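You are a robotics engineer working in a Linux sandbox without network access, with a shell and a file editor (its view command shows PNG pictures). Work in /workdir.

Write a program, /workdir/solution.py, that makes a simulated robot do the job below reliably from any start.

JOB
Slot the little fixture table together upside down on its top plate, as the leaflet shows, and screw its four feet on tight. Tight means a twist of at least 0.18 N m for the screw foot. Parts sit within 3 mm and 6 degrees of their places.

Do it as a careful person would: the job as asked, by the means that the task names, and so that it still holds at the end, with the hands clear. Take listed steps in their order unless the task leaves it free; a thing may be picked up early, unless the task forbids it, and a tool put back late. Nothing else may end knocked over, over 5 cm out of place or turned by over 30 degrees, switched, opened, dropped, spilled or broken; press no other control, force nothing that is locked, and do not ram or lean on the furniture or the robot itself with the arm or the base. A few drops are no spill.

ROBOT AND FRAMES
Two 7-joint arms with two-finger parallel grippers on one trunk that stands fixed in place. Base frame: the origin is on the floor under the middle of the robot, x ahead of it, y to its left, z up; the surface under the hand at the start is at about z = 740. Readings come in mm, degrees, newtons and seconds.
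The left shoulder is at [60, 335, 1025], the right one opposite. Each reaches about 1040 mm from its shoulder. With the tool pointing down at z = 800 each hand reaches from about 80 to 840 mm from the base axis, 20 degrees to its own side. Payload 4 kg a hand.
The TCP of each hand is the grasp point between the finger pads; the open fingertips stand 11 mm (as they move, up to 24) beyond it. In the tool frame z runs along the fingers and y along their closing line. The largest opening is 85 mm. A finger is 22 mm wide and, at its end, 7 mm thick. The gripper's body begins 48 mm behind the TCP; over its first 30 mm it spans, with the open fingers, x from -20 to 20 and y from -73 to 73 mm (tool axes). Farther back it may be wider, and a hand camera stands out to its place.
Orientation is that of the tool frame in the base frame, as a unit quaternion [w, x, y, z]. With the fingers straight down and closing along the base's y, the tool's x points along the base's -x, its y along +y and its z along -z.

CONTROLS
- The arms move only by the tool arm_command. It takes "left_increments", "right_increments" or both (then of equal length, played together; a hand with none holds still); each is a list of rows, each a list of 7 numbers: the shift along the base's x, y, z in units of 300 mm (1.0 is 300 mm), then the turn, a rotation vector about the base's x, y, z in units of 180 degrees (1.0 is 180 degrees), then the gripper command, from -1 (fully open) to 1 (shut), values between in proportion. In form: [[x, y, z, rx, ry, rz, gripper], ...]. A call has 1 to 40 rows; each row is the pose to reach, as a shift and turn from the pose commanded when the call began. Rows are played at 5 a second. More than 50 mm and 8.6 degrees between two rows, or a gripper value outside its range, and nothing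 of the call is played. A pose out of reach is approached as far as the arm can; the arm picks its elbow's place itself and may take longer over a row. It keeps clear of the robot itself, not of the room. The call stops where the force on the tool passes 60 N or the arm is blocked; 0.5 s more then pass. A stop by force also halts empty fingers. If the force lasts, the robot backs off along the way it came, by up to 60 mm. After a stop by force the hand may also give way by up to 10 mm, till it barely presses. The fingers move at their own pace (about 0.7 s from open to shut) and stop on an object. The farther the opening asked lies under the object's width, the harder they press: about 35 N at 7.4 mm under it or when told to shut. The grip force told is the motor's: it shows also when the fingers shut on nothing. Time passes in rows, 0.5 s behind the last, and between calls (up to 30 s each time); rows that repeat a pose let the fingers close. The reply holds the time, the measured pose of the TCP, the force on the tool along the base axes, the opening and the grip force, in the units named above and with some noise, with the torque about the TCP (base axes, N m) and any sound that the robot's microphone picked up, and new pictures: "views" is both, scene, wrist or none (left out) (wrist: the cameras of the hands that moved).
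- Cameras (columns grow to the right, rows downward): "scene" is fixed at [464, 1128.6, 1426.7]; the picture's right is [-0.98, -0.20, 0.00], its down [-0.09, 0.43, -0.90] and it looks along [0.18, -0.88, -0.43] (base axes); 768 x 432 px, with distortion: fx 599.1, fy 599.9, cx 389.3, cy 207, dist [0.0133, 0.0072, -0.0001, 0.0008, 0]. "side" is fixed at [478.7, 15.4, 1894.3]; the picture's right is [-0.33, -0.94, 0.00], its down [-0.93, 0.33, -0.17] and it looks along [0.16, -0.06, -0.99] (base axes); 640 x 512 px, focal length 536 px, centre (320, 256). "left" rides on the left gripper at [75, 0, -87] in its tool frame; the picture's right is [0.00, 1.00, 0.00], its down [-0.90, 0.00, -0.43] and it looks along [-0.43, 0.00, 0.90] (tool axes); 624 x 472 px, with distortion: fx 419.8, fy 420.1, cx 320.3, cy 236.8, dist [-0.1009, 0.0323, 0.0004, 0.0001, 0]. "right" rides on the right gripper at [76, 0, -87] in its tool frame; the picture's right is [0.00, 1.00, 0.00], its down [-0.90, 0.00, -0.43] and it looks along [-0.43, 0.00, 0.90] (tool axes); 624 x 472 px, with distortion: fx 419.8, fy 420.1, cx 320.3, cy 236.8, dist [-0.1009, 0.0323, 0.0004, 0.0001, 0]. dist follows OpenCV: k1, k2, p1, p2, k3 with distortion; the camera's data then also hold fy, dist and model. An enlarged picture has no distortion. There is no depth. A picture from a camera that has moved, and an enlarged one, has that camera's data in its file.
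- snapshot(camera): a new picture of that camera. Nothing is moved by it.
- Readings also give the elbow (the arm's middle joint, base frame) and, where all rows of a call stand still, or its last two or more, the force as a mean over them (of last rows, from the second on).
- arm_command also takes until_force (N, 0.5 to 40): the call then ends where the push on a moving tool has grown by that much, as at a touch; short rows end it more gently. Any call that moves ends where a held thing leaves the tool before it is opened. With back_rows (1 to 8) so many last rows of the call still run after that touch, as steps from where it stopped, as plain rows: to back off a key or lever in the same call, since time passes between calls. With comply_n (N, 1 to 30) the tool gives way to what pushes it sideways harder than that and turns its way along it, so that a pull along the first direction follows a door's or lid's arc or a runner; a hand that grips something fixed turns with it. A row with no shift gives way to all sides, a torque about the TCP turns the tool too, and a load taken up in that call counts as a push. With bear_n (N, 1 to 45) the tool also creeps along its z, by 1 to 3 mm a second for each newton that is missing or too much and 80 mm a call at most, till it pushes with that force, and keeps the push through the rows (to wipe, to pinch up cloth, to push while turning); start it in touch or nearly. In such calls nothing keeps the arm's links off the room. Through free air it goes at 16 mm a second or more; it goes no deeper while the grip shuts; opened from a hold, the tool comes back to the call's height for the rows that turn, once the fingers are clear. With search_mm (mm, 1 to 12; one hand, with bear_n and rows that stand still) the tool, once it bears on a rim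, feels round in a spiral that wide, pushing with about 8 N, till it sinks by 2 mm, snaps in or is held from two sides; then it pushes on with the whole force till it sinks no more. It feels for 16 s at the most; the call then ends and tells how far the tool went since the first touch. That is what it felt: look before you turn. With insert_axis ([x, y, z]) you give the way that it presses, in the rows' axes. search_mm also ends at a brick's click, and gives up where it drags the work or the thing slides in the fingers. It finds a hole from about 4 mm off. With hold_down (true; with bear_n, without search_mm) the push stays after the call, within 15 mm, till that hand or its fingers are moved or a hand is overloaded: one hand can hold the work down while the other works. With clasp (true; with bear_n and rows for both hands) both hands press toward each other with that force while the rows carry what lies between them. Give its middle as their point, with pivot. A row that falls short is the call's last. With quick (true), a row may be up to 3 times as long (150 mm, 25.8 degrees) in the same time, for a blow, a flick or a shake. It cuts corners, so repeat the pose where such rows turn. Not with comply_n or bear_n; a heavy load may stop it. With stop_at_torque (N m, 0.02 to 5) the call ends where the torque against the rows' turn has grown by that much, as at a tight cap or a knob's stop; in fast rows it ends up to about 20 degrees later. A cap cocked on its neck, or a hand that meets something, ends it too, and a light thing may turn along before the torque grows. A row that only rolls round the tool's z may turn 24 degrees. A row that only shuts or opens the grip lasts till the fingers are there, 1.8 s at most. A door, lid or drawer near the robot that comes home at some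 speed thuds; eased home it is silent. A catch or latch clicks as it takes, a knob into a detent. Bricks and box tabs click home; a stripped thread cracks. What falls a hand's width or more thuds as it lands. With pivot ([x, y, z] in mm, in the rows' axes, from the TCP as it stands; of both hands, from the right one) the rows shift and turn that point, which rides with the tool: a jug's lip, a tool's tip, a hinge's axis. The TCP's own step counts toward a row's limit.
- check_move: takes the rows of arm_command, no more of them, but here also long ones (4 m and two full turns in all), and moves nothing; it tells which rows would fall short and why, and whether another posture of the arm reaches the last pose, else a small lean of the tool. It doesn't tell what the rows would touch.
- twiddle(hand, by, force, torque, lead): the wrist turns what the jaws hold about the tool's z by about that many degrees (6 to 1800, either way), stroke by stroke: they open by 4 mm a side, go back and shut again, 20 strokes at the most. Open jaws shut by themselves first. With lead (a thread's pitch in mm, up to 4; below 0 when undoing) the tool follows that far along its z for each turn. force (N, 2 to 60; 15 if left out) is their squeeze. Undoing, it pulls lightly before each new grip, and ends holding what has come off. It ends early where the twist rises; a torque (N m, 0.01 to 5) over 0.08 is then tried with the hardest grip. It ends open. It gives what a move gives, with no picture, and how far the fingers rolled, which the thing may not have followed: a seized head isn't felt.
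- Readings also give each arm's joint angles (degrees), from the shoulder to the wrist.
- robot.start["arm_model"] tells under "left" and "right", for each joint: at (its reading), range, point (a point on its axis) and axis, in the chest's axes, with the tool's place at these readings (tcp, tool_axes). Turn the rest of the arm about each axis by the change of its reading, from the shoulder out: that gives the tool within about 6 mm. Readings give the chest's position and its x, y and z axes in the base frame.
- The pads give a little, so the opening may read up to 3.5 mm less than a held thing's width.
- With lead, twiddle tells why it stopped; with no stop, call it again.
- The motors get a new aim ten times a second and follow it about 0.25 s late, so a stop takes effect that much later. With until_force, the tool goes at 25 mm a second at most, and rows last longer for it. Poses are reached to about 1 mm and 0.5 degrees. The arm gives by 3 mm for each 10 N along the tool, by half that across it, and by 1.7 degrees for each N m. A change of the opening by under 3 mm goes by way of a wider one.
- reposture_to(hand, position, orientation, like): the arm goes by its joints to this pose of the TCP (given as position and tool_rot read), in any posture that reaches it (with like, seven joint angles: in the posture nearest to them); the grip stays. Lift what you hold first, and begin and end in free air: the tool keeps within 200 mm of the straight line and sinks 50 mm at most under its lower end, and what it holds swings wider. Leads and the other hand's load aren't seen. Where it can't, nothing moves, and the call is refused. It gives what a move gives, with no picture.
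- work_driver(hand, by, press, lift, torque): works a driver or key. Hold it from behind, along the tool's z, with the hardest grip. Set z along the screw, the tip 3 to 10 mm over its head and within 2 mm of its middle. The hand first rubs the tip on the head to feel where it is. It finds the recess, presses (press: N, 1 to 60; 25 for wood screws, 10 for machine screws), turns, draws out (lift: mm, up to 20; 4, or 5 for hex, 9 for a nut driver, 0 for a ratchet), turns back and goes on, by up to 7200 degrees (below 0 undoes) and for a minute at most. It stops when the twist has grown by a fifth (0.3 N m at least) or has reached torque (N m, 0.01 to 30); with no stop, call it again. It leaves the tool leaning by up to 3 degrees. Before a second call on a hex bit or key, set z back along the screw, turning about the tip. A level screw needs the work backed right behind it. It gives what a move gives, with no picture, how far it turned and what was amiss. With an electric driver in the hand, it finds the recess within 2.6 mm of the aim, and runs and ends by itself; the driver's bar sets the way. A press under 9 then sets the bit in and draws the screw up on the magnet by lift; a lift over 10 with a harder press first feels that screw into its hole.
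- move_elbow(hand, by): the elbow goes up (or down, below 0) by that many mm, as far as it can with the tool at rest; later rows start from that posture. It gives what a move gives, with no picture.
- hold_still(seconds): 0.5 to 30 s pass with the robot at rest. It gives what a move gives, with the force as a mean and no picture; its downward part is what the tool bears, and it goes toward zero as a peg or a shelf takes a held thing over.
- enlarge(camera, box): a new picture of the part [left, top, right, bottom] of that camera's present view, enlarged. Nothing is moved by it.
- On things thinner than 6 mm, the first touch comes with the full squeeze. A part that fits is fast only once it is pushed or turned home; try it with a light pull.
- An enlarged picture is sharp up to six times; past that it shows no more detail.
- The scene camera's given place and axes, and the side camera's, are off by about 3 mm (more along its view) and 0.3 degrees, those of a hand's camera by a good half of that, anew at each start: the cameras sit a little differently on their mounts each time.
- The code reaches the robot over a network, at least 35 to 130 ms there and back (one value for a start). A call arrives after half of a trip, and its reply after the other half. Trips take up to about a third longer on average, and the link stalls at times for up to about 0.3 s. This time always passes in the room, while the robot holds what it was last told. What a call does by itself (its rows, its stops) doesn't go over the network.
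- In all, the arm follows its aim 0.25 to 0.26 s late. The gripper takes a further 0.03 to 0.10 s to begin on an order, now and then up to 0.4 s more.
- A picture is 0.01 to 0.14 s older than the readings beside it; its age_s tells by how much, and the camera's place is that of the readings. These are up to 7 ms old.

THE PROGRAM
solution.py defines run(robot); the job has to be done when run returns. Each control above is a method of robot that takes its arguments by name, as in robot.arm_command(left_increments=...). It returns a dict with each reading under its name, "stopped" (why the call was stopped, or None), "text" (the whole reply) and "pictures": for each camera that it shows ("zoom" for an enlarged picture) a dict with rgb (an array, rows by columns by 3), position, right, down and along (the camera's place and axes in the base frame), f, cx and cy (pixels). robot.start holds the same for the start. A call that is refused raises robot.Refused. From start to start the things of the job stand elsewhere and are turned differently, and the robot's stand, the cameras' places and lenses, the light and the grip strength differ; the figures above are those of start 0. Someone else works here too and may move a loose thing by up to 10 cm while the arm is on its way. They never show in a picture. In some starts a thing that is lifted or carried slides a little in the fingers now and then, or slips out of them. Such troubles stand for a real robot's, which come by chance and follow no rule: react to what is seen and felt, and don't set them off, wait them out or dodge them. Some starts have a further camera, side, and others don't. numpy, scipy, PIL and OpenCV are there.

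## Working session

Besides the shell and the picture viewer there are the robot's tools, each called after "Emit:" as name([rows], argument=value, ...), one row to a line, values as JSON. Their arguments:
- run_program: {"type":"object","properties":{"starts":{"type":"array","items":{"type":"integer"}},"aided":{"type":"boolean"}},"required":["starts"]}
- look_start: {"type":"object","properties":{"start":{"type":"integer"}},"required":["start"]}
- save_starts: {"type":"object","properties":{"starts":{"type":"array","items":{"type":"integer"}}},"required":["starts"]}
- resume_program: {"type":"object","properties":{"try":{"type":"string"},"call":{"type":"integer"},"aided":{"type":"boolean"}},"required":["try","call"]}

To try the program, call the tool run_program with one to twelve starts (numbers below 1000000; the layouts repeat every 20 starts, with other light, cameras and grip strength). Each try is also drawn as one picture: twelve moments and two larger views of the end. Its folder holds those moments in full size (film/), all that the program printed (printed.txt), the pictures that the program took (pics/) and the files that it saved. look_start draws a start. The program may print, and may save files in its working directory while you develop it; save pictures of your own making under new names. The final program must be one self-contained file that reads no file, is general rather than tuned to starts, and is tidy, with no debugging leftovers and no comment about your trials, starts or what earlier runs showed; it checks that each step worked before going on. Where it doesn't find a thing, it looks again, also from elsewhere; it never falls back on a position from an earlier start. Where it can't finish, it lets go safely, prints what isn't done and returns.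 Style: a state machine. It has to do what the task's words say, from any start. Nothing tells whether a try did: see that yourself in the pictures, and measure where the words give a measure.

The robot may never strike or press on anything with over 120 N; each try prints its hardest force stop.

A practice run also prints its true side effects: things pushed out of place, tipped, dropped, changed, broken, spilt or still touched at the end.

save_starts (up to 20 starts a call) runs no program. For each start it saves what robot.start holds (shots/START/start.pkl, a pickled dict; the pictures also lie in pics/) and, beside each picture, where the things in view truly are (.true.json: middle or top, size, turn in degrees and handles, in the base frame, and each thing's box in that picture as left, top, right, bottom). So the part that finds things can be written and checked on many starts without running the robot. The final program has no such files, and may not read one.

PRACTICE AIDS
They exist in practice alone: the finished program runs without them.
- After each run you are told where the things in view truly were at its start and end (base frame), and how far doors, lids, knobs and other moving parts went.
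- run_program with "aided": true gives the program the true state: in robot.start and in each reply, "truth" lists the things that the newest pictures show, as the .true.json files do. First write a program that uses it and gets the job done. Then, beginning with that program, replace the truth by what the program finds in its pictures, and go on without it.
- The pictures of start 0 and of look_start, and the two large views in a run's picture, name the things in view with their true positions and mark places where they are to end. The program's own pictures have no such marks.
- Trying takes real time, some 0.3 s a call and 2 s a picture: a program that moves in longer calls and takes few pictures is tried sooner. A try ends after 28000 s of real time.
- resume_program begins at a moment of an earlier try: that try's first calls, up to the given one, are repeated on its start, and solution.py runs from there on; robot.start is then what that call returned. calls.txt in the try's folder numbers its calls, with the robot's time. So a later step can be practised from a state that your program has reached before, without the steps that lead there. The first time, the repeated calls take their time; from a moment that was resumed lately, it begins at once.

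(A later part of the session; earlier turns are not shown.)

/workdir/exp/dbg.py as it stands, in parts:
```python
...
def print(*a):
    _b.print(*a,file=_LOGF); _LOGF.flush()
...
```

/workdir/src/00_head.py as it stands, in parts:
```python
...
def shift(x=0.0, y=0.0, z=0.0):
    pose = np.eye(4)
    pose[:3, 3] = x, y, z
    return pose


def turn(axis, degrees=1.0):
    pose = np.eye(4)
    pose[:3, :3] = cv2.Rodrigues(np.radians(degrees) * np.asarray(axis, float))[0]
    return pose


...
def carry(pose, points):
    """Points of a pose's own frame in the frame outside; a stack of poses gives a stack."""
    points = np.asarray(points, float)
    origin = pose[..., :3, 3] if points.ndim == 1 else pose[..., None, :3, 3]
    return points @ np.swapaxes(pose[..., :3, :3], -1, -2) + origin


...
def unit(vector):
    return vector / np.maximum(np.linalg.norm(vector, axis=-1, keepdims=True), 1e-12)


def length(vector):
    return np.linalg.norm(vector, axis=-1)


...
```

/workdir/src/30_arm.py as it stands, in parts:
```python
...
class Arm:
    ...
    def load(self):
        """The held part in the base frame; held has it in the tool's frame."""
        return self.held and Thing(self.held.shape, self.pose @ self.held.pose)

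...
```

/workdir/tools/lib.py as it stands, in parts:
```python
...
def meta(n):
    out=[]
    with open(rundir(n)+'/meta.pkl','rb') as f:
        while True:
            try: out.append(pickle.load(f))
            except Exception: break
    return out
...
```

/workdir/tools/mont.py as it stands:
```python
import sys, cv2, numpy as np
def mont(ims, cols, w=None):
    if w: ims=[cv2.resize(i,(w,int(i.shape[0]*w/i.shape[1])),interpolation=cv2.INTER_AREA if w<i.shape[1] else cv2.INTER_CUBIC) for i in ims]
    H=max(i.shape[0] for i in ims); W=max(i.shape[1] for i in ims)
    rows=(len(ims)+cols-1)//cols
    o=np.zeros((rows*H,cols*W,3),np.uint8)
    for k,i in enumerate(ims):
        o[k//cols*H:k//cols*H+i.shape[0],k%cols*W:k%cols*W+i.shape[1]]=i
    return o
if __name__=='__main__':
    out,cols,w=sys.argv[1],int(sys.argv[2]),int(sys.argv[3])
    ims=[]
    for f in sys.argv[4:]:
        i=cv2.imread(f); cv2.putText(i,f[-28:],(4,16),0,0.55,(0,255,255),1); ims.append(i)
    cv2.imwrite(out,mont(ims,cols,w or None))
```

Emit:
run_program(starts=[2,4,25,8,14,15,16,18,51])

```text
start 2: the program ran to its end; ended at 1670 s after 776 calls; force stops 0; side effects: none; picture: runs/022_start2/film.png
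truly, at the start (base frame, mm): long rib middle [679.0, 242.0, 775.0], turned 1.0 degrees; long rib middle [680.0, 207.0, 775.0], turned 1.0 degrees; long rib middle [681.0, 172.0, 775.0], turned 1.0 degrees; long rib middle [682.0, 137.0, 775.0], turned 1.0 degrees; cross rib middle [613.0, -251.0, 774.0], turned -1.0 degrees; cross rib middle [613.0, -286.0, 774.0], turned -1.0 degrees; cross rib middle [612.0, -321.0, 774.0], turned -1.0 degrees; cross rib middle [611.0, -356.0, 774.0], turned -1.0 degrees; cross rib middle [610.0, -391.0, 774.0], turned -1.0 degrees; stub leg middle [498.0, 28.0, 755.0], turned -35.0 degrees; stub leg middle [537.0, 285.0, 801.0], turned 70.0 degrees; stub leg middle [835.0, -6.0, 789.0], turned 96.0 degrees; stub leg middle [537.0, 383.0, 789.0], turned 79.0 degrees; tie bar middle [750.0, -324.0, 762.0], turned -91.0 degrees; tie bar middle [804.0, -325.0, 762.0], turned -91.0 degrees; screw foot middle [488.0, -255.0, 749.0], turned 3.0 degrees
truly, at the end (base frame, mm): long rib middle [668.0, -61.0, 761.0], turned -90.0 degrees; long rib middle [574.0, -61.0, 761.0], turned -90.0 degrees; long rib middle [539.0, -60.0, 761.0], turned -90.0 degrees; long rib middle [703.0, -61.0, 761.0], turned 90.0 degrees; cross rib middle [621.0, 72.0, 764.0], turned 0.0 degrees; cross rib middle [621.0, 36.0, 764.0], turned 0.0 degrees; cross rib middle [621.0, -61.0, 764.0], turned 0.0 degrees; cross rib middle [621.0, -157.0, 764.0], turned 0.0 degrees; cross rib middle [621.0, -193.0, 764.0], turned 0.0 degrees; stub leg middle [494.0, 28.0, 755.0], turned -9.0 degrees; stub leg middle [685.0, -175.0, 795.0], turned 90.0 degrees; stub leg middle [557.0, -175.0, 795.0], turned -90.0 degrees; stub leg middle [686.0, 54.0, 795.0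], turned 90.0 degrees; tie bar middle [750.0, -324.0, 762.0], turned -91.0 degrees; tie bar middle [804.0, -325.0, 762.0], turned -91.0 degrees; screw foot middle [488.0, -255.0, 749.0], turned 3.0 degrees
filled 12 setbacks 8 t 1669.6 real 2733 cpu 678

start 4: the program ran to its end; ended at 2483 s after 1103 calls; force stops 0; side effects: none; picture: runs/022_start4/film.png
truly, at the start (base frame, mm): long rib middle [680.0, 307.0, 775.0], turned 1.0 degrees; long rib middle [680.0, 272.0, 775.0], turned 1.0 degrees; long rib middle [681.0, 237.0, 775.0], turned 1.0 degrees; long rib middle [681.0, 202.0, 775.0], turned 1.0 degrees; cross rib middle [608.0, -250.0, 774.0], turned 8.0 degrees; cross rib middle [612.0, -285.0, 774.0], turned 8.0 degrees; cross rib middle [617.0, -320.0, 774.0], turned 8.0 degrees; cross rib middle [621.0, -354.0, 774.0], turned 8.0 degrees; cross rib middle [626.0, -389.0, 774.0], turned 8.0 degrees; stub leg middle [527.0, 162.0, 755.0], turned 74.0 degrees; stub leg middle [845.0, 128.0, 789.0], turned 125.0 degrees; stub leg middle [655.0, 455.0, 789.0], turned 72.0 degrees; stub leg middle [555.0, 342.0, 801.0], turned -9.0 degrees; tie bar middle [754.0, -302.0, 762.0], turned -82.0 degrees; tie bar middle [807.0, -295.0, 762.0], turned -82.0 degrees; screw foot middle [623.0, -142.0, 755.0], turned -92.0 degrees
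truly, at the end (base frame, mm): long rib middle [558.0, -10.0, 761.0], turned -90.0 degrees; long rib middle [592.0, -10.0, 761.0], turned -90.0 degrees; long rib middle [687.0, -11.0, 761.0], turned -90.0 degrees; long rib middle [722.0, -11.0, 761.0], turned 90.0 degrees; cross rib middle [640.0, 87.0, 764.0], turned 0.0 degrees; cross rib middle [640.0, 122.0, 764.0], turned 0.0 degrees; cross rib middle [640.0, -10.0, 764.0], turned 0.0 degrees; cross rib middle [639.0, -108.0, 764.0], turned 0.0 degrees; cross rib middle [639.0, -143.0, 764.0], turned 0.0 degrees; stub leg middle [540.0, 466.0, 789.0], turned 120.0 degrees; stub leg middle [704.0, -126.0, 795.0], turned -90.0 degrees; stub leg middle [705.0, 104.0, 795.0], turned 89.0 degrees; stub leg middle [575.0, -125.0, 795.0], turned -90.0 degrees; tie bar middle [754.0, -302.0, 762.0], turned -82.0 degrees; tie bar middle [807.0, -295.0, 762.0], turned -82.0 degrees; screw foot middle [765.0, -428.0, 761.0], turned -47.0 degrees
filled 12 setbacks 8 t 2482.5 real 4163 cpu 1484

start 25: the program ran to its end; ended at 1621 s after 724 calls; force stops 0; side effects: none; picture: runs/022_start25/film.png
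truly, at the start (base frame, mm): long rib middle [669.0, 398.0, 775.0], turned 2.0 degrees; long rib middle [670.0, 363.0, 775.0], turned 2.0 degrees; long rib middle [671.0, 328.0, 775.0], turned 2.0 degrees; long rib middle [673.0, 293.0, 775.0], turned 2.0 degrees; cross rib middle [630.0, -131.0, 774.0], turned 0.0 degrees; cross rib middle [630.0, -166.0, 774.0], turned 0.0 degrees; cross rib middle [630.0, -201.0, 774.0], turned 0.0 degrees; cross rib middle [630.0, -236.0, 774.0], turned 0.0 degrees; cross rib middle [629.0, -271.0, 774.0], turned 0.0 degrees; stub leg middle [642.0, 547.0, 789.0], turned 116.0 degrees; stub leg middle [885.0, 474.0, 789.0], turned 124.0 degrees; stub leg middle [892.0, 408.0, 789.0], turned 47.0 degrees; stub leg middle [535.0, 240.0, 755.0], turned -48.0 degrees; tie bar middle [768.0, -201.0, 762.0], turned -90.0 degrees; tie bar middle [822.0, -202.0, 762.0], turned -90.0 degrees; screw foot middle [669.0, -386.0, 749.0], turned -6.0 degrees
truly, at the end (base frame, mm): long rib middle [781.0, 90.0, 761.0], turned -90.0 degrees; long rib middle [746.0, 90.0, 761.0], turned -90.0 degrees; long rib middle [652.0, 90.0, 761.0], turned -90.0 degrees; long rib middle [617.0, 90.0, 761.0], turned -90.0 degrees; cross rib middle [699.0, 187.0, 764.0], turned 0.0 degrees; cross rib middle [699.0, 222.0, 764.0], turned -180.0 degrees; cross rib middle [698.0, 90.0, 764.0], turned 0.0 degrees; cross rib middle [699.0, -7.0, 764.0], turned 0.0 degrees; cross rib middle [698.0, -42.0, 764.0], turned 0.0 degrees; stub leg middle [763.0, -24.0, 795.0], turned 88.0 degrees; stub leg middle [635.0, 204.0, 795.0], turned -2.0 degrees; stub leg middle [633.0, -25.0, 795.0], turned -2.0 degrees; stub leg middle [763.0, 205.0, 795.0],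 turned 88.0 degrees; tie bar middle [699.0, -25.0, 829.0], turned -179.0 degrees; tie bar middle [699.0, 203.0, 829.0], turned 0.0 degrees; screw foot middle [763.0, -24.0, 841.0], turned 17.0 degrees
filled 19 setbacks 0 t 1620.8 real 2570 cpu 297

start 8: the program ran to its end; ended at 1772 s after 798 calls; force stops 0; side effects: none; picture: runs/022_start8/film.png
truly, at the start (base frame, mm): long rib middle [671.0, 237.0, 775.0], turned 2.0 degrees; long rib middle [672.0, 202.0, 775.0], turned 2.0 degrees; long rib middle [673.0, 167.0, 775.0], turned 2.0 degrees; long rib middle [674.0, 132.0, 775.0], turned 2.0 degrees; cross rib middle [635.0, -265.0, 774.0], turned 0.0 degrees; cross rib middle [635.0, -300.0, 774.0], turned 0.0 degrees; cross rib middle [635.0, -335.0, 774.0], turned 0.0 degrees; cross rib middle [635.0, -370.0, 774.0], turned 0.0 degrees; cross rib middle [635.0, -405.0, 774.0], turned 0.0 degrees; stub leg middle [668.0, 298.0, 801.0], turned -70.0 degrees; stub leg middle [513.0, 37.0, 755.0], turned -92.0 degrees; stub leg middle [527.0, 289.0, 801.0], turned 127.0 degrees; stub leg middle [790.0, 385.0, 789.0], turned -133.0 degrees; tie bar middle [773.0, -335.0, 762.0], turned -90.0 degrees; tie bar middle [827.0, -335.0, 762.0], turned -90.0 degrees; screw foot middle [572.0, -530.0, 749.0], turned -35.0 degrees
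truly, at the end (base frame, mm): long rib middle [618.0, -60.0, 761.0], turned -90.0 degrees; long rib middle [747.0, -58.0, 761.0], turned -90.0 degrees; long rib middle [653.0, -59.0, 761.0], turned -90.0 degrees; long rib middle [782.0, -57.0, 761.0], turned 90.0 degrees; cross rib middle [699.0, 74.0, 764.0], turned 1.0 degrees; cross rib middle [699.0, 38.0, 764.0], turned 1.0 degrees; cross rib middle [700.0, -59.0, 764.0], turned 1.0 degrees; cross rib middle [701.0, -155.0, 764.0], turned 1.0 degrees; cross rib middle [701.0, -191.0, 764.0], turned 1.0 degrees; stub leg middle [764.0, 57.0, 795.0], turned -91.0 degrees; stub leg middle [634.0, 55.0, 795.0], turned -1.0 degrees; stub leg middle [765.0, -172.0, 795.0], turned 179.0 degrees; stub leg middle [636.0, -174.0, 795.0], turned 179.0 degrees; tie bar middle [701.0, -174.0, 829.0], turned -179.0 degrees; tie bar middle [699.0, 55.0, 829.0], turned 1.0 degrees; screw foot middle [765.0, -172.0, 841.0], turned -10.0 degrees
filled 19 setbacks 0 t 1771.7 real 2730 cpu 306

start 14: the program ran to its end; ended at 971 s after 364 calls; force stops 0; side effects: none; picture: runs/022_start14/film.png
truly, at the start (base frame, mm): long rib middle [664.0, 238.0, 775.0], turned 0.0 degrees; long rib middle [664.0, 203.0, 775.0], turned 0.0 degrees; long rib middle [664.0, 168.0, 775.0], turned 0.0 degrees; long rib middle [664.0, 133.0, 775.0], turned 0.0 degrees; cross rib middle [635.0, -315.0, 774.0], turned 0.0 degrees; cross rib middle [635.0, -350.0, 774.0], turned 0.0 degrees; cross rib middle [635.0, -385.0, 774.0], turned 0.0 degrees; cross rib middle [635.0, -420.0, 774.0], turned 0.0 degrees; cross rib middle [635.0, -455.0, 774.0], turned 0.0 degrees; stub leg middle [507.0, 37.0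, 789.0], turned 48.0 degrees; stub leg middle [604.0, 20.0, 795.0], turned -147.0 degrees; stub leg middle [656.0, 408.0, 755.0], turned 14.0 degrees; stub leg middle [523.0, 335.0, 801.0], turned 104.0 degrees; tie bar middle [773.0, -385.0, 762.0], turned -90.0 degrees; tie bar middle [827.0, -385.0, 762.0], turned -90.0 degrees; screw foot middle [662.0, -267.0, 753.0], turned -105.0 degrees
truly, at the end (base frame, mm): long rib middle [645.0, -110.0, 761.0], turned -90.0 degrees; long rib middle [680.0, -110.0, 761.0], turned 90.0 degrees; long rib middle [551.0, -110.0, 761.0], turned -90.0 degrees; long rib middle [663.0, 147.0, 773.0], turned 0.0 degrees; cross rib middle [635.0, -315.0, 774.0], turned 0.0 degrees; cross rib middle [635.0, -350.0, 774.0], turned 0.0 degrees; cross rib middle [635.0, -385.0, 774.0], turned 0.0 degrees; cross rib middle [635.0, -420.0, 774.0], turned 0.0 degrees; cross rib middle [635.0, -455.0, 774.0], turned 0.0 degrees; stub leg middle [637.0, -605.0, 789.0], turned 0.0 degrees; stub leg middle [779.0, 372.0, 789.0], turned -90.0 degrees; stub leg middle [656.0, 408.0, 755.0], turned 14.0 degrees; stub leg middle [523.0, 336.0, 801.0], turned 104.0 degrees; tie bar middle [773.0, -385.0, 762.0], turned -90.0 degrees; tie bar middle [827.0, -385.0, 762.0], turned -90.0 degrees; screw foot middle [716.0, -619.0, 749.0], turned 3.0 degrees
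filled 2 setbacks 8 t 971.3 real 2896 cpu 1091

start 15: the program ran to its end; ended at 1860 s after 840 calls; force stops 0; side effects: none; picture: runs/022_start15/film.png
truly, at the start (base frame, mm): long rib middle [698.0, 335.0, 775.0], turned 8.0 degrees; long rib middle [703.0, 301.0, 775.0], turned 8.0 degrees; long rib middle [708.0, 266.0, 775.0], turned 8.0 degrees; long rib middle [712.0, 231.0, 775.0], turned 8.0 degrees; cross rib middle [605.0, -250.0, 774.0], turned 3.0 degrees; cross rib middle [607.0, -285.0, 774.0], turned 3.0 degrees; cross rib middle [608.0, -320.0, 774.0], turned 3.0 degrees; cross rib middle [610.0, -355.0, 774.0], turned 3.0 degrees; cross rib middle [611.0, -390.0, 774.0], turned 3.0 degrees; stub leg middle [500.0, 339.0, 789.0], turned 77.0 degrees; stub leg middle [773.0, 115.0, 795.0], turned 136.0 degrees; stub leg middle [910.0, 315.0, 789.0], turned 84.0 degrees; stub leg middle [598.0, 378.0, 801.0], turned -41.0 degrees; tie bar middle [746.0, -314.0, 762.0], turned -87.0 degrees; tie bar middle [800.0, -311.0, 762.0], turned -87.0 degrees; screw foot middle [708.0, -493.0, 752.0], turned 83.0 degrees
truly, at the end (base frame, mm): long rib middle [746.0, -7.0, 761.0], turned -90.0 degrees; long rib middle [653.0, -8.0, 761.0], turned -90.0 degrees; long rib middle [617.0, -9.0, 761.0], turned -90.0 degrees; long rib middle [782.0, -7.0, 761.0], turned -90.0 degrees; cross rib middle [699.0, 89.0, 764.0], turned 1.0 degrees; cross rib middle [699.0, 125.0, 764.0], turned 1.0 degrees; cross rib middle [700.0, -7.0, 764.0], turned 1.0 degrees; cross rib middle [700.0, -104.0, 764.0], turned 1.0 degrees; cross rib middle [700.0, -140.0, 764.0], turned 1.0 degrees; stub leg middle [765.0, -121.0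, 795.0], turned 89.0 degrees; stub leg middle [763.0, 108.0, 795.0], turned 179.0 degrees; stub leg middle [634.0, 106.0, 795.0], turned -1.0 degrees; stub leg middle [635.0, -123.0, 795.0], turned -92.0 degrees; tie bar middle [699.0, -123.0, 829.0], turned -179.0 degrees; tie bar middle [698.0, 107.0, 829.0], turned 1.0 degrees; screw foot middle [634.0, 106.0, 841.0], turned -121.0 degrees
filled 19 setbacks 0 t 1859.9 real 3387 cpu 515

start 16: the program ran to its end; ended at 1918 s after 843 calls; force stops 0; side effects: none; picture: runs/022_start16/film.png
truly, at the start (base frame, mm): long rib middle [650.0, 344.0, 775.0], turned 1.0 degrees; long rib middle [651.0, 309.0, 775.0], turned 1.0 degrees; long rib middle [652.0, 274.0, 775.0], turned 1.0 degrees; long rib middle [653.0, 239.0, 775.0], turned 1.0 degrees; cross rib middle [635.0, -165.0, 774.0], turned 0.0 degrees; cross rib middle [635.0, -200.0, 774.0], turned 0.0 degrees; cross rib middle [635.0, -235.0, 774.0], turned 0.0 degrees; cross rib middle [635.0, -270.0, 774.0], turned 0.0 degrees; cross rib middle [635.0, -305.0, 774.0], turned 0.0 degrees; stub leg middle [790.0, 519.0, 789.0], turned 129.0 degrees; stub leg middle [689.0, 412.0, 801.0], turned -137.0 degrees; stub leg middle [644.0, 149.0, 761.0], turned -27.0 degrees; stub leg middle [677.0, 113.0, 795.0], turned -73.0 degrees; tie bar middle [773.0, -235.0, 762.0], turned -90.0 degrees; tie bar middle [827.0, -235.0, 762.0], turned -90.0 degrees; screw foot middle [645.0, -463.0, 749.0], turned 89.0 degrees
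truly, at the end (base frame, mm): long rib middle [618.0, 40.0, 761.0], turned -90.0 degrees; long rib middle [747.0, 41.0, 761.0], turned -90.0 degrees; long rib middle [653.0, 40.0, 761.0], turned -90.0 degrees; long rib middle [782.0, 41.0, 761.0], turned -90.0 degrees; cross rib middle [700.0, 138.0, 764.0], turned 0.0 degrees; cross rib middle [700.0, 173.0, 764.0], turned -180.0 degrees; cross rib middle [700.0, 41.0, 764.0], turned 0.0 degrees; cross rib middle [700.0, -56.0, 764.0], turned 0.0 degrees; cross rib middle [700.0, -92.0, 764.0], turned 0.0 degrees; stub leg middle [764.0, -74.0, 795.0], turned 88.0 degrees; stub leg middle [635.0, -74.0, 795.0], turned 177.0 degrees; stub leg middle [764.0, 156.0, 795.0], turned -2.0 degrees; stub leg middle [635.0, 155.0, 795.0], turned -90.0 degrees; tie bar middle [700.0, -75.0, 829.0], turned -179.0 degrees; tie bar middle [700.0, 155.0, 829.0], turned 1.0 degrees; screw foot middle [764.0, -74.0, 841.0], turned -157.0 degrees
filled 19 setbacks 0 t 1918.4 real 2993 cpu 373

start 18: the program ran to its end; ended at 1005 s after 445 calls; force stops 0; side effects: none; picture: runs/022_start18/film.png
truly, at the start (base frame, mm): long rib middle [672.0, 325.0, 775.0], turned 5.0 degrees; long rib middle [675.0, 290.0, 775.0], turned 5.0 degrees; long rib middle [678.0, 255.0, 775.0], turned 5.0 degrees; long rib middle [681.0, 220.0, 775.0], turned 5.0 degrees; cross rib middle [635.0, -215.0, 774.0], turned 0.0 degrees; cross rib middle [635.0, -250.0, 774.0], turned 0.0 degrees; cross rib middle [635.0, -285.0, 774.0], turned 0.0 degrees; cross rib middle [635.0, -320.0, 774.0], turned 0.0 degrees; cross rib middle [635.0, -355.0, 774.0], turned 0.0 degrees; stub leg middle [812.0, 416.0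, 801.0], turned 96.0 degrees; stub leg middle [574.0, 136.0, 789.0], turned 63.0 degrees; stub leg middle [689.0, 61.0, 795.0], turned -126.0 degrees; stub leg middle [531.0, 358.0, 801.0], turned -99.0 degrees; tie bar middle [773.0, -285.0, 762.0], turned -90.0 degrees; tie bar middle [827.0, -285.0, 762.0], turned -90.0 degrees; screw foot middle [532.0, -137.0, 749.0], turned 26.0 degrees
truly, at the end (base frame, mm): long rib middle [594.0, -11.0, 761.0], turned -90.0 degrees; long rib middle [559.0, -11.0, 761.0], turned -90.0 degrees; long rib middle [688.0, -10.0, 761.0], turned -90.0 degrees; long rib middle [723.0, -10.0, 761.0], turned -90.0 degrees; cross rib middle [641.0, 87.0, 764.0], turned 0.0 degrees; cross rib middle [734.0, -179.0, 750.0], turned 7.0 degrees; cross rib middle [641.0, -10.0, 764.0], turned 0.0 degrees; cross rib middle [642.0, -107.0, 764.0], turned 0.0 degrees; cross rib middle [642.0, -142.0, 764.0], turned 0.0 degrees; stub leg middle [812.0, 416.0, 801.0], turned 96.0 degrees; stub leg middle [621.0, 484.0, 789.0], turned 90.0 degrees; stub leg middle [717.0, 469.0, 789.0], turned -90.0 degrees; stub leg middle [531.0, 358.0, 801.0], turned -99.0 degrees; tie bar middle [773.0, -285.0, 762.0], turned -90.0 degrees; tie bar middle [827.0, -285.0, 762.0], turned -90.0 degrees; screw foot middle [621.0, 387.0, 761.0], turned 82.0 degrees
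filled 8 setbacks 8 t 1004.5 real 2104 cpu 551

start 51: the program ran to its end; ended at 2303 s after 1010 calls; force stops 0; side effects: none; picture: runs/022_start51/film.png
truly, at the start (base frame, mm): long rib middle [680.0, 250.0, 775.0], turned 0.0 degrees; long rib middle [680.0, 215.0, 775.0], turned 0.0 degrees; long rib middle [680.0, 180.0, 775.0], turned 0.0 degrees; long rib middle [680.0, 145.0, 775.0], turned 0.0 degrees; cross rib middle [649.0, -268.0, 774.0], turned -3.0 degrees; cross rib middle [647.0, -303.0, 774.0], turned -3.0 degrees; cross rib middle [645.0, -338.0, 774.0], turned -3.0 degrees; cross rib middle [643.0, -373.0, 774.0], turned -3.0 degrees; cross rib middle [640.0, -408.0, 774.0], turned -3.0 degrees; stub leg middle [631.0, 386.0, 789.0], turned 101.0 degrees; stub leg middle [717.0, 18.0, 795.0], turned 173.0 degrees; stub leg middle [866.0, 4.0, 755.0], turned -117.0 degrees; stub leg middle [860.0, 61.0, 755.0], turned -151.0 degrees; tie bar middle [782.0, -346.0, 762.0], turned -93.0 degrees; tie bar middle [836.0, -349.0, 762.0], turned -93.0 degrees; screw foot middle [519.0, -468.0, 752.0], turned 26.0 degrees
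truly, at the end (base frame, mm): long rib middle [655.0, -58.0, 761.0], turned -90.0 degrees; long rib middle [748.0, -57.0, 761.0], turned -90.0 degrees; long rib middle [619.0, -59.0, 761.0], turned -90.0 degrees; long rib middle [783.0, -57.0, 761.0], turned 90.0 degrees; cross rib middle [701.0, 75.0, 764.0], turned 1.0 degrees; cross rib middle [701.0, 39.0, 764.0], turned 1.0 degrees; cross rib middle [701.0, -58.0, 764.0], turned 0.0 degrees; cross rib middle [702.0, -155.0, 764.0], turned 1.0 degrees; cross rib middle [702.0, -190.0, 764.0], turned 0.0 degrees; stub leg middle [766.0, -171.0, 795.0], turned 179.0 degrees; stub leg middle [765.0, 58.0, 795.0], turned 179.0 degrees; stub leg middle [636.0, 56.0, 795.0], turned -92.0 degrees; stub leg middle [637.0, -173.0, 795.0], turned -91.0 degrees; tie bar middle [702.0, -173.0, 829.0], turned -179.0 degrees; tie bar middle [700.0, 56.0, 829.0], turned 1.0 degrees; screw foot middle [636.0, 56.0, 841.0], turned -60.0 degrees
filled 19 setbacks 0 t 2302.9 real 3640 cpu 612
```

```bash
cd /workdir; sed -i 's/out of reach|reposture|heard/out of reach|heard/' tools/sum; tools/sum 22 2 4 14 18 | cut -c1-165 | awk '!(s[substr($0,1,34)]++>1)'
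```

```text
== 022_start14
   PLAN long rib [664 133 778 y0] right grasp [-4 0 22 y0 t160>0] c0 seat
#148 fetch Setback: the long rib slipped out of the right hand.
     SEARCH long rib [663 148 773 y0 t90>90] 0.84 | next (479 -692 0.58*1.00) (710 148 0.42*1.00)
     SEARCH stub leg [659 399 754 y180 t90>110] 0.78 | next (515 -97 0.41*0.44) (515 -122 0.48*0.37)
   PLAN long rib [664 203 778 y0] right grasp [-6 0 22 y0 t150>0] c1 seat
     SEARCH long rib [663 148 773 y0 t89>90] 0.86 | next (618 148 0.36*1.00) (632 148 0.34*1.00)
     SEARCH stub leg [659 399 754 y51 t90>110] 0.77 | next (1034 -703 0.74*1.00) (1016 -702 0.58*0.80)
   PLAN long rib [664 238 778 y0] left grasp [-1 0 21 y0 t170>0] c0 seat
#283 choose Setback: no hand can take the long rib.
#351 slot_in  86 left hand out of reach, approached as far as the arm can: row 24 (row 24: the arm would meet the
#354 slot_in  88 left hand out of reach, approached as far as the arm can: row 23 (row 23: the arm would meet the
   PLAN long rib [664 170 778 y0] right grasp [-8 0 21 y180 t142>0] c3 seat
#354 slot_in Setback: the left hand does not get where it should.
#356 slot_in  88 left hand out of reach, approached as far as the arm can: row 2 (row 2: the arm would meet the o
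#359 slot_in  88 left hand out of reach, approached as far as the arm can: row 23 (row 23: the arm would meet the
#359 slot_in Setback: the left hand does not get where it should.
#359 deliver Setback: there is no place for the long rib.
#362 lay_down  32 right hand out of reach, approached as far as the arm can: row 4 (row 4: the arm would meet the 
#362 survey Setback: the right hand has no clear way.
#364 finish Not done: 2 x long rib not fitted.
#364 finish Not done: 5 x cross rib not fitted.
#364 finish Not done: 4 x stub leg not fitted.
#364 finish Not done: 2 x tie bar not fitted.
#364 finish Not done: 4 x screw foot not fitted.
== 022_start18
   PLAN cross rib [634 -215 774 y-0] right grasp [-1 0 21 y0 t170>0] c0 seat
#264 fetch Setback: the cross rib slipped out of the right hand.
     SEARCH screw foot [686 -459 756 y85 t56>-89] 0.81 | next (606 77 0.50*0.78) (571 21 0.48*0.66)
   PLAN cross rib [634 -250 774 y0] right grasp [-1 0 21 y0 t170>0] c0 seat
     SEARCH cross rib [635 -233 770 y0 t88>90] 0.85 | next (595 41 0.59*0.47) (718 35 0.62*0.44)
     SEARCH screw foot [686 -459 756 y90 t55>-90] 0.81 | next (732 27 0.50*0.87) (732 45 0.44*0.85)
   PLAN cross rib [635 -233 770 y0 t88>90] right grasp [2 -24 0 y12 t90>102] c0 MEET [690 -140 950 y11 t94>100]
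#385 slot_in Setback: reposture_to was refused: it found no way there; nothing moved.
#387 deliver Setback: there is no place for the cross rib.
#389 lay_down  -64 left hand out of reach, approached as far as the arm can: row 32 (row 32: joint 2, 7 at its end
#389 lay_down Setback: arm_command was refused: row 1 steps farther than a row can; nothing moved.
#391 lay_down  -63 left hand out of reach, approached as far as the arm can: row 3 (row 3: joint 2, 7 at its end (
#392 lay_down  -63 heard: thud
     SEARCH cross rib [733 -178 750 y7 t75>-82] 0.92 | next (641 -122 0.67*0.43) (719 29 0.53*0.51)
     SEARCH screw foot [685 -459 755 y92 t57>-89] 0.77 | next (606 57 0.51*0.62) (607 57 0.50*0.61)
#443 choose Setback: no hand can take the cross rib.
#445 finish Not done: 1 x cross rib not fitted.
#445 finish Not done: 4 x stub leg not fitted.
#445 finish Not done: 2 x tie bar not fitted.
#445 finish Not done: 4 x screw foot not fitted.
== 022_start2
   PLAN stub leg [745 387 780 y-59] left grasp [-0 -1 33 y90 t170>90] c0 seat
#385 choose Setback: no stub leg is to be seen.
     SEARCH stub leg | next (685 -7 0.56*0.56) (684 -18 0.58*0.54)
     SEARCH screw foot | next (516 50 0.41*0.87) (551 11 0.42*0.62)
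     SEARCH stub leg | next (685 -7 0.59*0.50) (684 -18 0.58*0.50)
     SEARCH screw foot | next (516 46 0.44*0.82) (551 -121 0.45*0.66)
     SEARCH stub leg | next (556 -27 0.55*0.49) (555 2 0.51*0.52)
     SEARCH stub leg | next (555 0 0.62*0.57) (615 53 0.58*0.60)
     SEARCH screw foot | next (517 51 0.42*0.97) (587 -99 0.44*0.58)
#650 survey Setback: reposture_to was refused: it found no way there; nothing moved.
     SEARCH stub leg | next (559 -104 0.57*0.52) (556 -117 0.55*0.52)
     SEARCH screw foot | next (515 45 0.49*0.87) (514 26 0.50*0.77)
#718 choose Setback: no stub leg is to be seen.
     SEARCH stub leg | next (556 0 0.59*0.53) (556 -8 0.59*0.51)
     SEARCH screw foot | next (586 -6 0.47*0.70) (551 -12 0.41*0.76)
#776 finish Not done: 1 x stub leg not fitted.
#776 finish Not done: 2 x tie bar not fitted.
#776 finish Not done: 4 x screw foot not fitted.
== 022_start4
#124 set_down  84 right hand out of reach, approached as far as the arm can: row 6 (row 6: the arm would meet the 
#125 set_down  84 right hand out of reach, approached as far as the arm can: row 1 (row 1: the arm would meet the 
   PLAN stub leg [536 159 754 y-77 t90>164] right grasp [-19 0 35 y-0 t120>-0] c5 rest [540 468 780 y30]
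#125 set_down Setback: reposture_to was refused: it found no way there; nothing moved.
#127 set_down  84 right hand out of reach, approached as far as the arm can: row 1 (row 1: the arm would meet the 
#128 set_down  84 right hand out of reach, approached as far as the arm can: row 1 (row 1: the arm would meet the 
   PLAN stub leg [536 159 754 y-77 t90>164] right grasp [-19 0 35 y-0 t120>-0] c5 rest [540 468 780 y30]
#128 set_down Setback: reposture_to was refused: it found no way there; nothing moved.
#130 set_down  84 right hand out of reach, approached as far as the arm can: row 1 (row 1: the arm would meet the 
#131 set_down  84 right hand out of reach, approached as far as the arm can: row 1 (row 1: the arm would meet the 
#131 set_down Setback: reposture_to was refused: it found no way there; nothing moved.
#133 set_down  84 right hand out of reach, approached as far as the arm can: row 1 (row 1: the arm would meet the 
#134 set_down  84 right hand out of reach, approached as far as the arm can: row 1 (row 1: the arm would meet the 
#134 set_down Setback: reposture_to was refused: it found no way there; nothing moved.
#136 set_down  84 right hand out of reach, approached as far as the arm can: row 1 (row 1: the arm would meet the 
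#137 set_down  84 right hand out of reach, approached as far as the arm can: row 1 (row 1: the arm would meet the 
#137 set_down Setback: reposture_to was refused: it found no way there; nothing moved.
     SEARCH stub leg [531 157 759 y63 t89>-22] 0.45 | next (791 264 0.36*0.82) (563 260 0.30*0.83)
     SEARCH screw foot [716 -483 754 y120 t37>-80] 0.69 | next (1025 -605 0.37*1.00) (1049 -605 0.33*1.00)
   PLAN stub leg [532 156 759 y64 t89>-22] right grasp [-19 0 35 y-0 t120>-0] c5 rest [540 468 780 y30]
#215 set_down Setback: the stub leg did not stay as it was set down.
     SEARCH long rib | next (713 304 0.35*1.00) (647 304 0.35*1.00)
     SEARCH stub leg | next (538 466 0.48*0.80) (627 293 0.37*0.90)
     SEARCH screw foot [716 -483 755 y86 t45>-91] 0.74 | next (648 376 0.24*1.00) (648 376 0.23*0.96)
   PLAN long rib [679 271 778 y1] left grasp [0 0 20 y0 t180>0] c0 seat
#372 choose Setback: no long rib is to be seen.
     SEARCH long rib [687 -10 766 y89 t1>3] 0.59 | next (686 -44 0.48*1.00) (687 20 0.47*1.00)
     SEARCH stub leg | next (703 -26 0.42*0.60) (704 -23 0.40*0.62)
     SEARCH screw foot [717 -483 755 y89 t42>-93] 0.76 | next (606 81 0.37*0.65) (698 -42 0.39*0.61)
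   PLAN stub leg [552 343 785 y80 t1>-176] left grasp [0 0 31 y-90 t180>90] c0 seat
#645 choose Setback: no stub leg is to be seen.
     SEARCH stub leg | next (575 52 0.51*0.75) (574 52 0.49*0.75)
     SEARCH screw foot [717 -484 755 y88 t43>-93] 0.74 | next (571 36 0.40*0.81) (571 36 0.39*0.82)
     SEARCH stub leg | next (574 52 0.46*0.78) (574 23 0.46*0.75)
     SEARCH screw foot [717 -484 755 y88 t43>-94] 0.69 | next (570 35 0.39*0.87) (697 24 0.48*0.70)
     SEARCH stub leg | next (575 -67 0.51*0.76) (575 23 0.50*0.77)
     SEARCH stub leg | next (574 -44 0.48*0.71) (574 23 0.47*0.71)
     SEARCH stub leg | next (575 51 0.52*0.77) (574 52 0.49*0.78)
     SEARCH stub leg | next (575 39 0.45*0.77) (574 52 0.45*0.77)
     SEARCH stub leg | next (575 47 0.51*0.74) (574 52 0.46*0.74)
#1103 finish Not done: 1 x stub leg not fitted.
#1103 finish Not done: 2 x tie bar not fitted.
#1103 finish Not done: 4 x screw foot not fitted.
```

```bash
cd /workdir && tools/sum 22 25 8 15 16 51 | grep -v SEARCH | cut -c1-150
```

```text
== 022_start15
   PLAN screw foot [587 -540 750 y30] right grasp [1 4 19 y-105 t156>-105] c1 rest [636 228 762 y120]
#553 fetch Setback: the screw foot is no longer where it was seen.
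== 022_start16
#70 set_down  3 heard: thud stopped in row 24 (left hand): the held thing left the tool
   PLAN stub leg [676 113 785 y16] left grasp [0 0 31 y-90 t180>90] c0 rest [652 516 780 y90]
#70 set_down Setback: the stub leg slipped out of the left hand.
   PLAN stub leg [647 156 760 y-163 t90>-117] left grasp [-14 0 16 y-0 t125>-0] c2 rest [572 484 780 y-75]
== 022_start25
   PLAN long rib [669 397 778 y2] left grasp [0 0 20 y0 t180>0] c0 seat
#100 slot_in Setback: the right hand has no clear way.
#101 deliver Setback: there is no place for the long rib.
== 022_start51
#193 slot_in  6 heard: thud stopped in row 9 (left hand): the held thing left the tool
   PLAN long rib [680 249 778 y-0] left grasp [0 0 20 y0 t180>0] c0 seat
#193 slot_in Setback: the long rib slipped out of the left hand.
   PLAN stub leg [555 418 754 y71 t90>-120] right grasp [-14 0 16 y-180 t125>-0] c2 rest [652 180 792 y-15]
#471 fetch Setback: the stub leg is no longer where it was seen.
   PLAN screw foot [723 -557 750 y61] right grasp [-0 2 18 y-75 t168>-75] c0 rest [620 164 762 y120]
#716 fetch Setback: the screw foot slipped out of the right hand.
   PLAN screw foot [719 -601 749 y-179 t180>4] right grasp [2 0 -18 y-165 t12>-165] c0 MEET [600 -140 950 y-171 t80>78]
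   PLAN screw foot [519 -467 752 y151 t25>167] right grasp [-3 -2 19 y-150 t156>30] c1 rest [620 -284 762 y165]
   PLAN screw foot [499 -421 749 y-32 t180>12] right grasp [1 -1 -18 y-45 t12>135] c0 MEET [600 140 950 y-7 t97>82]
== 022_start8
   PLAN long rib [670 236 778 y2] right grasp [-28 0 22 y180 t150>0] c4 seat
#169 slot_in Setback: the left hand has no clear way.
#170 deliver Setback: there is no place for the long rib.
   PLAN stub leg [667 297 792 y19] left grasp [0 0 31 y0 t180>0] c0 seat
#354 slot_in Setback: reposture_to was refused: it found no way there; nothing moved.
   PLAN stub leg [667 297 792 y20] left grasp [0 0 31 y0 t180>0] c0 rest [652 196 792 y-30]
   PLAN stub leg [667 297 792 y20] left grasp [0 0 31 y0 t180>0] c0 rest [652 196 792 y-30]
   PLAN stub leg [667 297 792 y20] left grasp [0 0 31 y0 t180>0] c0 rest [652 196 792 y-30]
```

```bash
cd /workdir && cat > tools/at <<'E'
#!/bin/bash
# at RUN START from to : log lines between these calls
awk -v a=$3 -v b=$4 '/^ +#[0-9]+/{n=substr($1,2)+0} n>=a&&n<=b' /workdir/runs/$(printf %03d $1)_start$2/log.txt | grep -v "picture$\|  thing\|STATE" | sed -E 's/  */ /g;s/\[ /[/g;s/ (left|right) hand out of reach, approached as far as the arm can: row [0-9]+/ OOR/;s/ \(1 is at the shoulder\)//;s/stopped in row [0-9]+ \((left|right) hand\): //;/^ #/{s/ t[0-9]+//;s/([0-9]{2})\.[0-9]?([] ])/\1\2/g;s/ Tz -?0.0[0-9]?//;s/ F \[-?[01] -?[01] -?[0-3]\]//}' | cut -c1-${5:-200}
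E
tools/at 22 14 344 362; echo; tools/at 22 18 376 392; echo; tools/at 22 4 122 125; echo; tools/at 22 25 97 101; tools/at 22 8 166 170; tools/at 22 8 351 356;  tools/at 22 2 648 651
```

```text
 #344 l n=1 [397 499 997] w 85 J [-46 14 -24 101 6 66 20] 4
 #345 r n=18 [622 169 846] w 22 J [35 65 -45 63 86 65 85] 87
 part long rib True 0.85 0.85 [-0. -0.3 0. -0. -0. 0.1]
 #347 r until_=9 n=14 [656 169 799] F [2 0 0] w 22 J [35 71 -44 57 88 62 87] 88
 #348 r n=2 [656 169 799] F [0 -3 1] w 4.2 J [35 71 -44 57 88 62 87] 89
 #349 r n=5 [655 171 844] F [0 0 -4] w 4.2 J [34 68 -46 56 86 65 91] 93
 #350 r n=20 [549 -100 810] w 4.2 J [26 69 -39 57 58 100 26] 30
 #351 l n=35 [436 64 1096] w 84 J [-18 6 -58 100 9 50 105] 86 OOR (row 24: the arm would meet the other arm; short by 9.0 mm and 3.0 degrees)
 #352 l n=2 [436 64 1096] w 84 J [-18 6 -58 100 8 50 105] 86
 #353 l [400 499 1039] w 84 J [-30 11 -4 96 1 74 26] 6
 #354 l n=34 [440 66 1100] w 84 J [1 3 -35 100 3 50 112] 88 OOR (row 23: the arm would meet the other arm; short by 8.0 mm and 3.0 degrees)
Setback: the left hand does not get where it should.
 #355 r n=5 [549 -101 810] w 4.2 J [26 69 -39 56 57 100 27] 30
 #356 l n=10 [441 64 1097] w 85 J [2 4 -35 100 3 49 112] 88 OOR (row 2: the arm would meet the other arm; short by 31 mm and 6.0 degrees)
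 #357 l n=2 [441 64 1098] w 85 J [2 4 -35 100 3 49 112] 88
 #358 l [400 500 1039] w 85 J [-28 11 -1 95 0 74 27] 6
 #359 l n=34 [441 64 1101] w 85 J [4 4 -32 100 2 50 111] 88 OOR (row 23: the arm would meet the other arm; short by 11 mm and 4.0 degrees)
Setback: the left hand does not get where it should.
Setback: there is no place for the long rib.
Setback: there is no place for the long rib.
Setback: there is no place for the long rib.
 #360 r until_=5 n=16 [550 -102 788] F [4 1 -4] w 4.2 J [26 71 -38 57 58 98 26] 29 touch
 #361 r n=2 [549 -102 789] w 22 J [26 71 -38 57 57 98 26] 29
 #362 r n=5 [549 -71 829] w 22 J [24 78 -66 48 79 116 24] 32 OOR (row 4: the arm would meet the other arm; short by 8.0 mm and 0.0 degrees)
Setback: the right hand has no clear way.
Setback: the right hand has no clear way.

 #376 r n=10 [683 -138 974] w 36 J [24 49 12 45 -4 82 -6] -19
 #377 l n=38 [623 -79 927] w 31 J [-20 126 -96 106 34 -28 -161] -61
 hold 0.56 0.81 [-0.2 0. 6.1 -0. 0.8 -0. ]
 #380 l until_=9 n=14 [659 -122 940] w 31 J [-11 124 -102 97 35 -26 -162] -64
 #381 l n=2 [658 -123 940] w 4.1 J [-11 124 -102 97 35 -26 -162] -64
 #382 r n=2 [683 -139 974] w 45 J [24 49 12 45 -4 82 -6] -19
 #383 r n=5 [678 -135 1031] w 45 J [23 48 12 36 -4 92 -6] -16
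 #384 r n=15 [401 -500 999] w 45 J [-9 13 22 101 -5 67 32] 4
 #385 l n=10 [658 -122 1039] w 4.1 J [-11 109 -100 101 20 -35 -162] -67
Setback: reposture_to was refused: it found no way there; nothing moved.
 #387 l n=2 [658 -122 1039] w 4.1 J [-10 110 -101 101 19 -34 -160] -67
Setback: reposture_to was refused: it found no way there; nothing moved.
Setback: there is no place for the cross rib.
Setback: there is no place for the cross rib.
Setback: there is no place for the cross rib.
 #389 l until_=5 n=40 [658 -123 887] w 4.1 J [-12 126 -96 93 49 -25 -175] -64 OOR (row 32: joint 2, 7 at its end; short by 7.0 mm and 1.0 degrees)
Setback: arm_command was refused: row 1 steps farther than a row can; nothing moved.
 #391 l until_=5 n=31 [657 -122 879] w 4.1 J [-12 126 -96 93 48 -26 -174] -63 OOR (row 3: joint 2, 7 at its end; short by 7.0 mm and 1.0 degrees)
 #392 l n=2 [657 -122 879] w 22 J [-12 126 -96 93 48 -26 -174] -63 heard: thud

 #122 r n=2 [502 170 774] w 29 J [64 60 6 66 32 51 82] 68
 #123 r n=5 [502 169 819] w 29 J [64 57 4 66 32 55 85] 72
 PLAN stub leg [536.6 159.3 754.8 y-77 t90>164] right grasp [-19.8 0.0 35.9 y-0 t120>-0] c5.9 rest [540.0 468.0 780.0 y30]
 #124 r n=34 [502 172 955] F [0 2 -1] w 29 J [74 50 29 57 8 67 105] 84 OOR (row 6: the arm would meet the other arm; short by 25 mm and 0.0 degrees)
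 #125 r n=9 [502 171 954] w 29 J [74 50 29 57 8 67 105] 84 OOR (row 1: the arm would meet the other arm; short by 10 mm and 0.0 degrees)
Setback: reposture_to was refused: it found no way there; nothing moved.
 PLAN stub leg [536.6 159.3 754.8 y-77 t90>164] right grasp [-19.8 0.0 35.9 y-0 t120>-0] c5.9 rest [540.0 468.0 780.0 y30]

 #97 l n=2 [668 397 798] w 4.2 J [-4 54 6 66 -6 60 8] -12
 #98 l n=5 [669 396 842] w 4.2 J [-4 52 6 64 -5 65 8] -11
 #99 r n=29 [400 -498 1000] w 85 J [-52 15 -32 100 8 66 18] 4
 #100 l n=20 [690 90 810] w 4.2 J [17 64 -12 45 12 73 64] 59
Setback: the right hand has no clear way.
 #101 l n=5 [688 88 809] w 4.2 J [17 64 -12 45 12 72 64] 58
Setback: the right hand has no clear way.
Setback: there is no place for the long rib.
Setback: there is no place for the long rib.
Setback: there is no place for the long rib.
 #166 r until_=9 n=13 [642 235 799] w 21 J [47 74 -25 32 53 62 112] 113
 #167 r n=2 [642 235 799] w 4.0 J [47 74 -25 32 53 62 112] 113
 #168 r n=5 [641 235 844] w 4.0 J [47 72 -26 30 51 67 115] 116
 #169 r n=20 [538 -34 811 ] w 4.0 J [37 64 -17 54 36 88 34] 31
Setback: the left hand has no clear way.
 #170 r n=5 [539 -33 810] w 4.0 J [37 64 -17 53 35 89 35] 32
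Setback: the left hand has no clear way.
Setback: there is no place for the long rib.
Setback: there is no place for the long rib.
Setback: there is no place for the long rib.
 #351 l until_=9 n=14 [668 297 823] w 48 J [-23 74 -78 65 -109 -87 120] -39
 #352 l n=2 [668 297 823] w 30 J [-23 74 -78 65 -109 -87 120] -39
 #353 l n=5 [667 298 867] w 30 J [-23 71 -81 62 -111 -91 121] -38
 #354 l n=16 [667 298 1040] w 30 J [-15 59 -82 40 -116 -108 133] -33
Setback: reposture_to was refused: it found no way there; nothing moved.
 #356 l n=2 [667 298 1040] w 30 J [-15 59 -82 40 -116 -108 133] -33
Setback: reposture_to was refused: it found no way there; nothing moved.
 PLAN stub leg [667.7 297.4 792.0 y20] left grasp [0.0 0.0 31.5 y0 t180>0] c0.0 rest [652.0 196.0 792.0 y-30]
 #649 r n=9 [630 -478 1035] w 85 J [-66 37 -73 97 50 39 -22] -1
 #650 r n=2 [630 -478 1035] w 85 J [-66 37 -73 97 50 39 -22] -1
Setback: reposture_to was refused: it found no way there; nothing moved.
```

```bash
cd /workdir && grep -rhs -A3 "check_move" runs/00*/printed.txt runs/01*/printed.txt | head -12 | cut -c1-400; cat > /tmp/ik.py <<'E'
exec(open('/workdir/tools/lib.py').read())
S=pickle.load(open(W+'shots/2/start.pkl','rb')); M=S['arm_model']
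def fk(n,q):
    m=M[n]; T=shift(*S['chest position']); ax=[];pt=[]
    for a,p,d in zip(np.array(m['axis']),np.array(m['point']),np.array(q)-m['at']):
        ax.append(T[:3,:3]@a); pt.append(carry(T,p)); T=T@shift(*p)@turn(a,d)@shift(*-p)
    E=shift(*m['tcp']); E[:3,:3]=np.array(m['tool_axes']).T; T=T@E; ax=np.array(ax)
    return T,np.c_[np.cross(ax,T[:3,3]-np.array(pt))/1000,ax].T
if __name__=='__main__':
  print(M['left'])
  rows=[]
  for d in sorted(glob.glob(W+'runs/022_*'))[:5]:
    last=None
    for k,n,r in meta(d):
        if k!='call': continue
        if last:
          for h in ('left','right'):
            q0,q1=np.array(last[h+'_joint angles']),np.array(r[h+'_joint angles']); dq=q1-q0
            if 4<np.abs(dq).max()<45:
                J=fk(h,(q0+q1)/2)[1]; nul=np.linalg.svd(J)[2][-1]; nul*=np.sign(nul[2])
                rows.append(np.r_[nul,dq,(q0+q1)/2,r['t']-last['t']])
        last=r
  R=np.array(rows); N,D,Q=R[:,:7],R[:,7:14],R[:,14:21]; y=(N*D).sum(1)
  print(len(R),'null share',np.percentile(abs(y)/length(D),[25,50,75,90,99]),np.percentile(abs(y),[50,90,99]))
  u,s,v=np.linalg.svd((N*D)[:,[0,1,2,4,5,6]],full_matrices=False); print(s,v[-1]/v[-1][0],v[-2]/v[-2][0])
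E
python3 /tmp/ik.py
```

```text
{'at': [-7.79, 27.02, -35.37, 86.35, 16.07, 71.75, 150.35], 'range': [[-175.0, 175.0], [-126.0, 126.0], [-175.0, 175.0], [2.0, 145.0], [-175.0, 175.0], [-117.0, 117.0], [-175.0, 175.0]], 'point': [[60.0, 330.0, -128.4], [59.3, 335.3, 0.0], [153.1, 354.6, 187.4], [245.2, 361.9, 376.5], [414.7, 258.3, 313.0], [502.0, 208.4, 279.8], [502.0, 208.2, 112.4]], 'axis': [[0.0, 0.0, -1.0], [-0.1355, 0.9908, 0.0], [0.4501, 0.0615, 0.8909], [0.4005, 0.8778, -0.263], [0.8252, -0.4702, -0.3129], [0.4951, 0.8689, -0.0001], [0.0002, -0.0002, -1.0]], 'slides': [False, False, False, False, False, False, False], 'tcp': [502.0, 208.2, -29.7], 'tool_axes': [[-1.0, 0.0004, -0.0002], [0.0004, 1.0, -0.0002], [0.0002, -0.0002, -1.0]]}
749 null share [0.01 0.02 0.05 0.09 0.32] [0.55 1.81 6.23]
[263.2  125.22  91.69  63.13  46.06  27.51] [1.   1.39 0.64 0.81 1.19 0.92] [  1.   -12.88   0.15   1.72  13.    -0.05]
```

```bash
cd /workdir && cat > /tmp/ik2.py <<'E'
__name__='x'; exec(open('/tmp/ik.py').read())
E=np.array([-29,11,-3,96,0,74,26.])
for h,q in (('right',[-66,37,-73,97,50,39,-22]),('left',[-11,109,-100,101,20,-35,-162]),('left',[-15,59,-82,40,-116,-108,133]),('right',[74,50,29,57,8,67,105]),('right',[28,67,123,92,-72,118,-175]),('right',[75,15,45,118,57,7,129])):
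    P=np.array([fk(h,q+(E-q)*s)[0][:3,3] for s in np.linspace(0,1,21)]); u=unit(P[-1]-P[0])
    print(P[0].round(),'dev',length(np.cross(P-P[0],u)).max().round(),'sink',(min(P[0,2],P[-1,2])-P[:,2].min()).round())
print(M['right']['axis'],M['right']['at'])
E
python3 /tmp/ik2.py; tools/at 22 2 643 649; tools/at 22 8 340 350; tools/at 22 4 116 121;  grep -rl check_move exp runs/*/calls.txt | head -5
```

```text
[ 630. -477. 1035.] dev 69.0 sink 60.0
[ 664. -119. 1035.] dev 218.0 sink 217.0
[ 668.  296. 1043.] dev 340.0 sink 0.0
[502. 174. 958.] dev 150.0 sink 0.0
[ 517. -426. 1027.] dev 84.0 sink 72.0
[ 552.  -64. 1036.] dev 120.0 sink 21.0
[[0.0, 0.0, 1.0], [0.6338, 0.7735, 0.0], [-0.4571, 0.3745, -0.8067], [-0.5241, 0.6193, 0.5845], [-0.733, -0.6775, 0.0606], [-0.6788, 0.7343, -0.0003], [-0.0008, -0.0004, 1.0]] [-39.33, 36.22, -81.55, 88.14, 35.86, 86.47, 137.2]
 #643 r n=9 [514 -61 1065] w 85 J [0 29 -62 84 46 72 -67] -61
 #645 r n=7 [633 -61 1039] w 85 J [3 35 -52 86 65 58 -74] -70
 #647 r n=9 [630 -272 1039] w 85 J [-35 27 -62 101 57 40 -53] -50
 #649 r n=9 [630 -478 1035] w 85 J [-66 37 -73 97 50 39 -22] -1
 table True 0.82 [621.9 -60.6 746.0 y1] [-0.2 -0. 0.1]
 hold 0.84 0.86 [0.2 -0. -0. -0. 0.3 -0. ]
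 #342 r until_=8 n=22 [688 -179 818] w 29 J [-16 67 -51 60 28 64 69] 82 touch
 table True 0.84 [621.8 -60.6 746.0 y1] [-0.1 0. 0.1]
 seated 9 True 0.89 [-0. -0.1 0.7 0. -0.1 -0. ]
 #345 r n=2 [688 -179 818] w 48 J [-16 67 -51 60 28 64 69] 82
 #346 r n=5 [689 -200 871] w 48 J [-17 63 -52 57 26 70 71] 83
 seated 9 True 0.87 [0. -0. 0.3 -0. 0.7 -0. ]
 PLAN stub leg [667.5 297.6 792.0 y19] left grasp [0.0 0.0 31.5 y0 t180>0] c0.0 seat
 #349 l n=34 [668 298 880] w 48 J [-22 70 -81 61 -112 -92 123] -36
 part stub leg True 0.93 0.93 [0.2 -0.2 -0. 0. -0. 1.4]
 #116 l n=2 [794 446 814] w 48 J [5 70 7 37 25 69 -85] -93
 #117 l n=5 [787 418 864] w 48 J [7 66 7 37 24 74 -85] -93
 part stub leg True 0.70 0.70 [-0.7 0.8 -0. 0. -0. 1. ]
 PLAN stub leg [535.0 159.8 754.8 y-91 t90>164] right grasp [-19.8 0.0 35.9 y-0 t120>-0] c5.9 rest [540.0 468.0 780.0 y30]
 #119 r n=25 [472 176 824] w 47 J [66 55 4 68 33 56 82] 69
 part stub leg True 0.83 0.83 [1.6 -0.4 0. -0. -0. -0.2]
 #121 r until_=9 n=13 [502 170 774] w 47 J [64 60 6 66 32 51 82] 68
runs/004_start19/calls.txt
```

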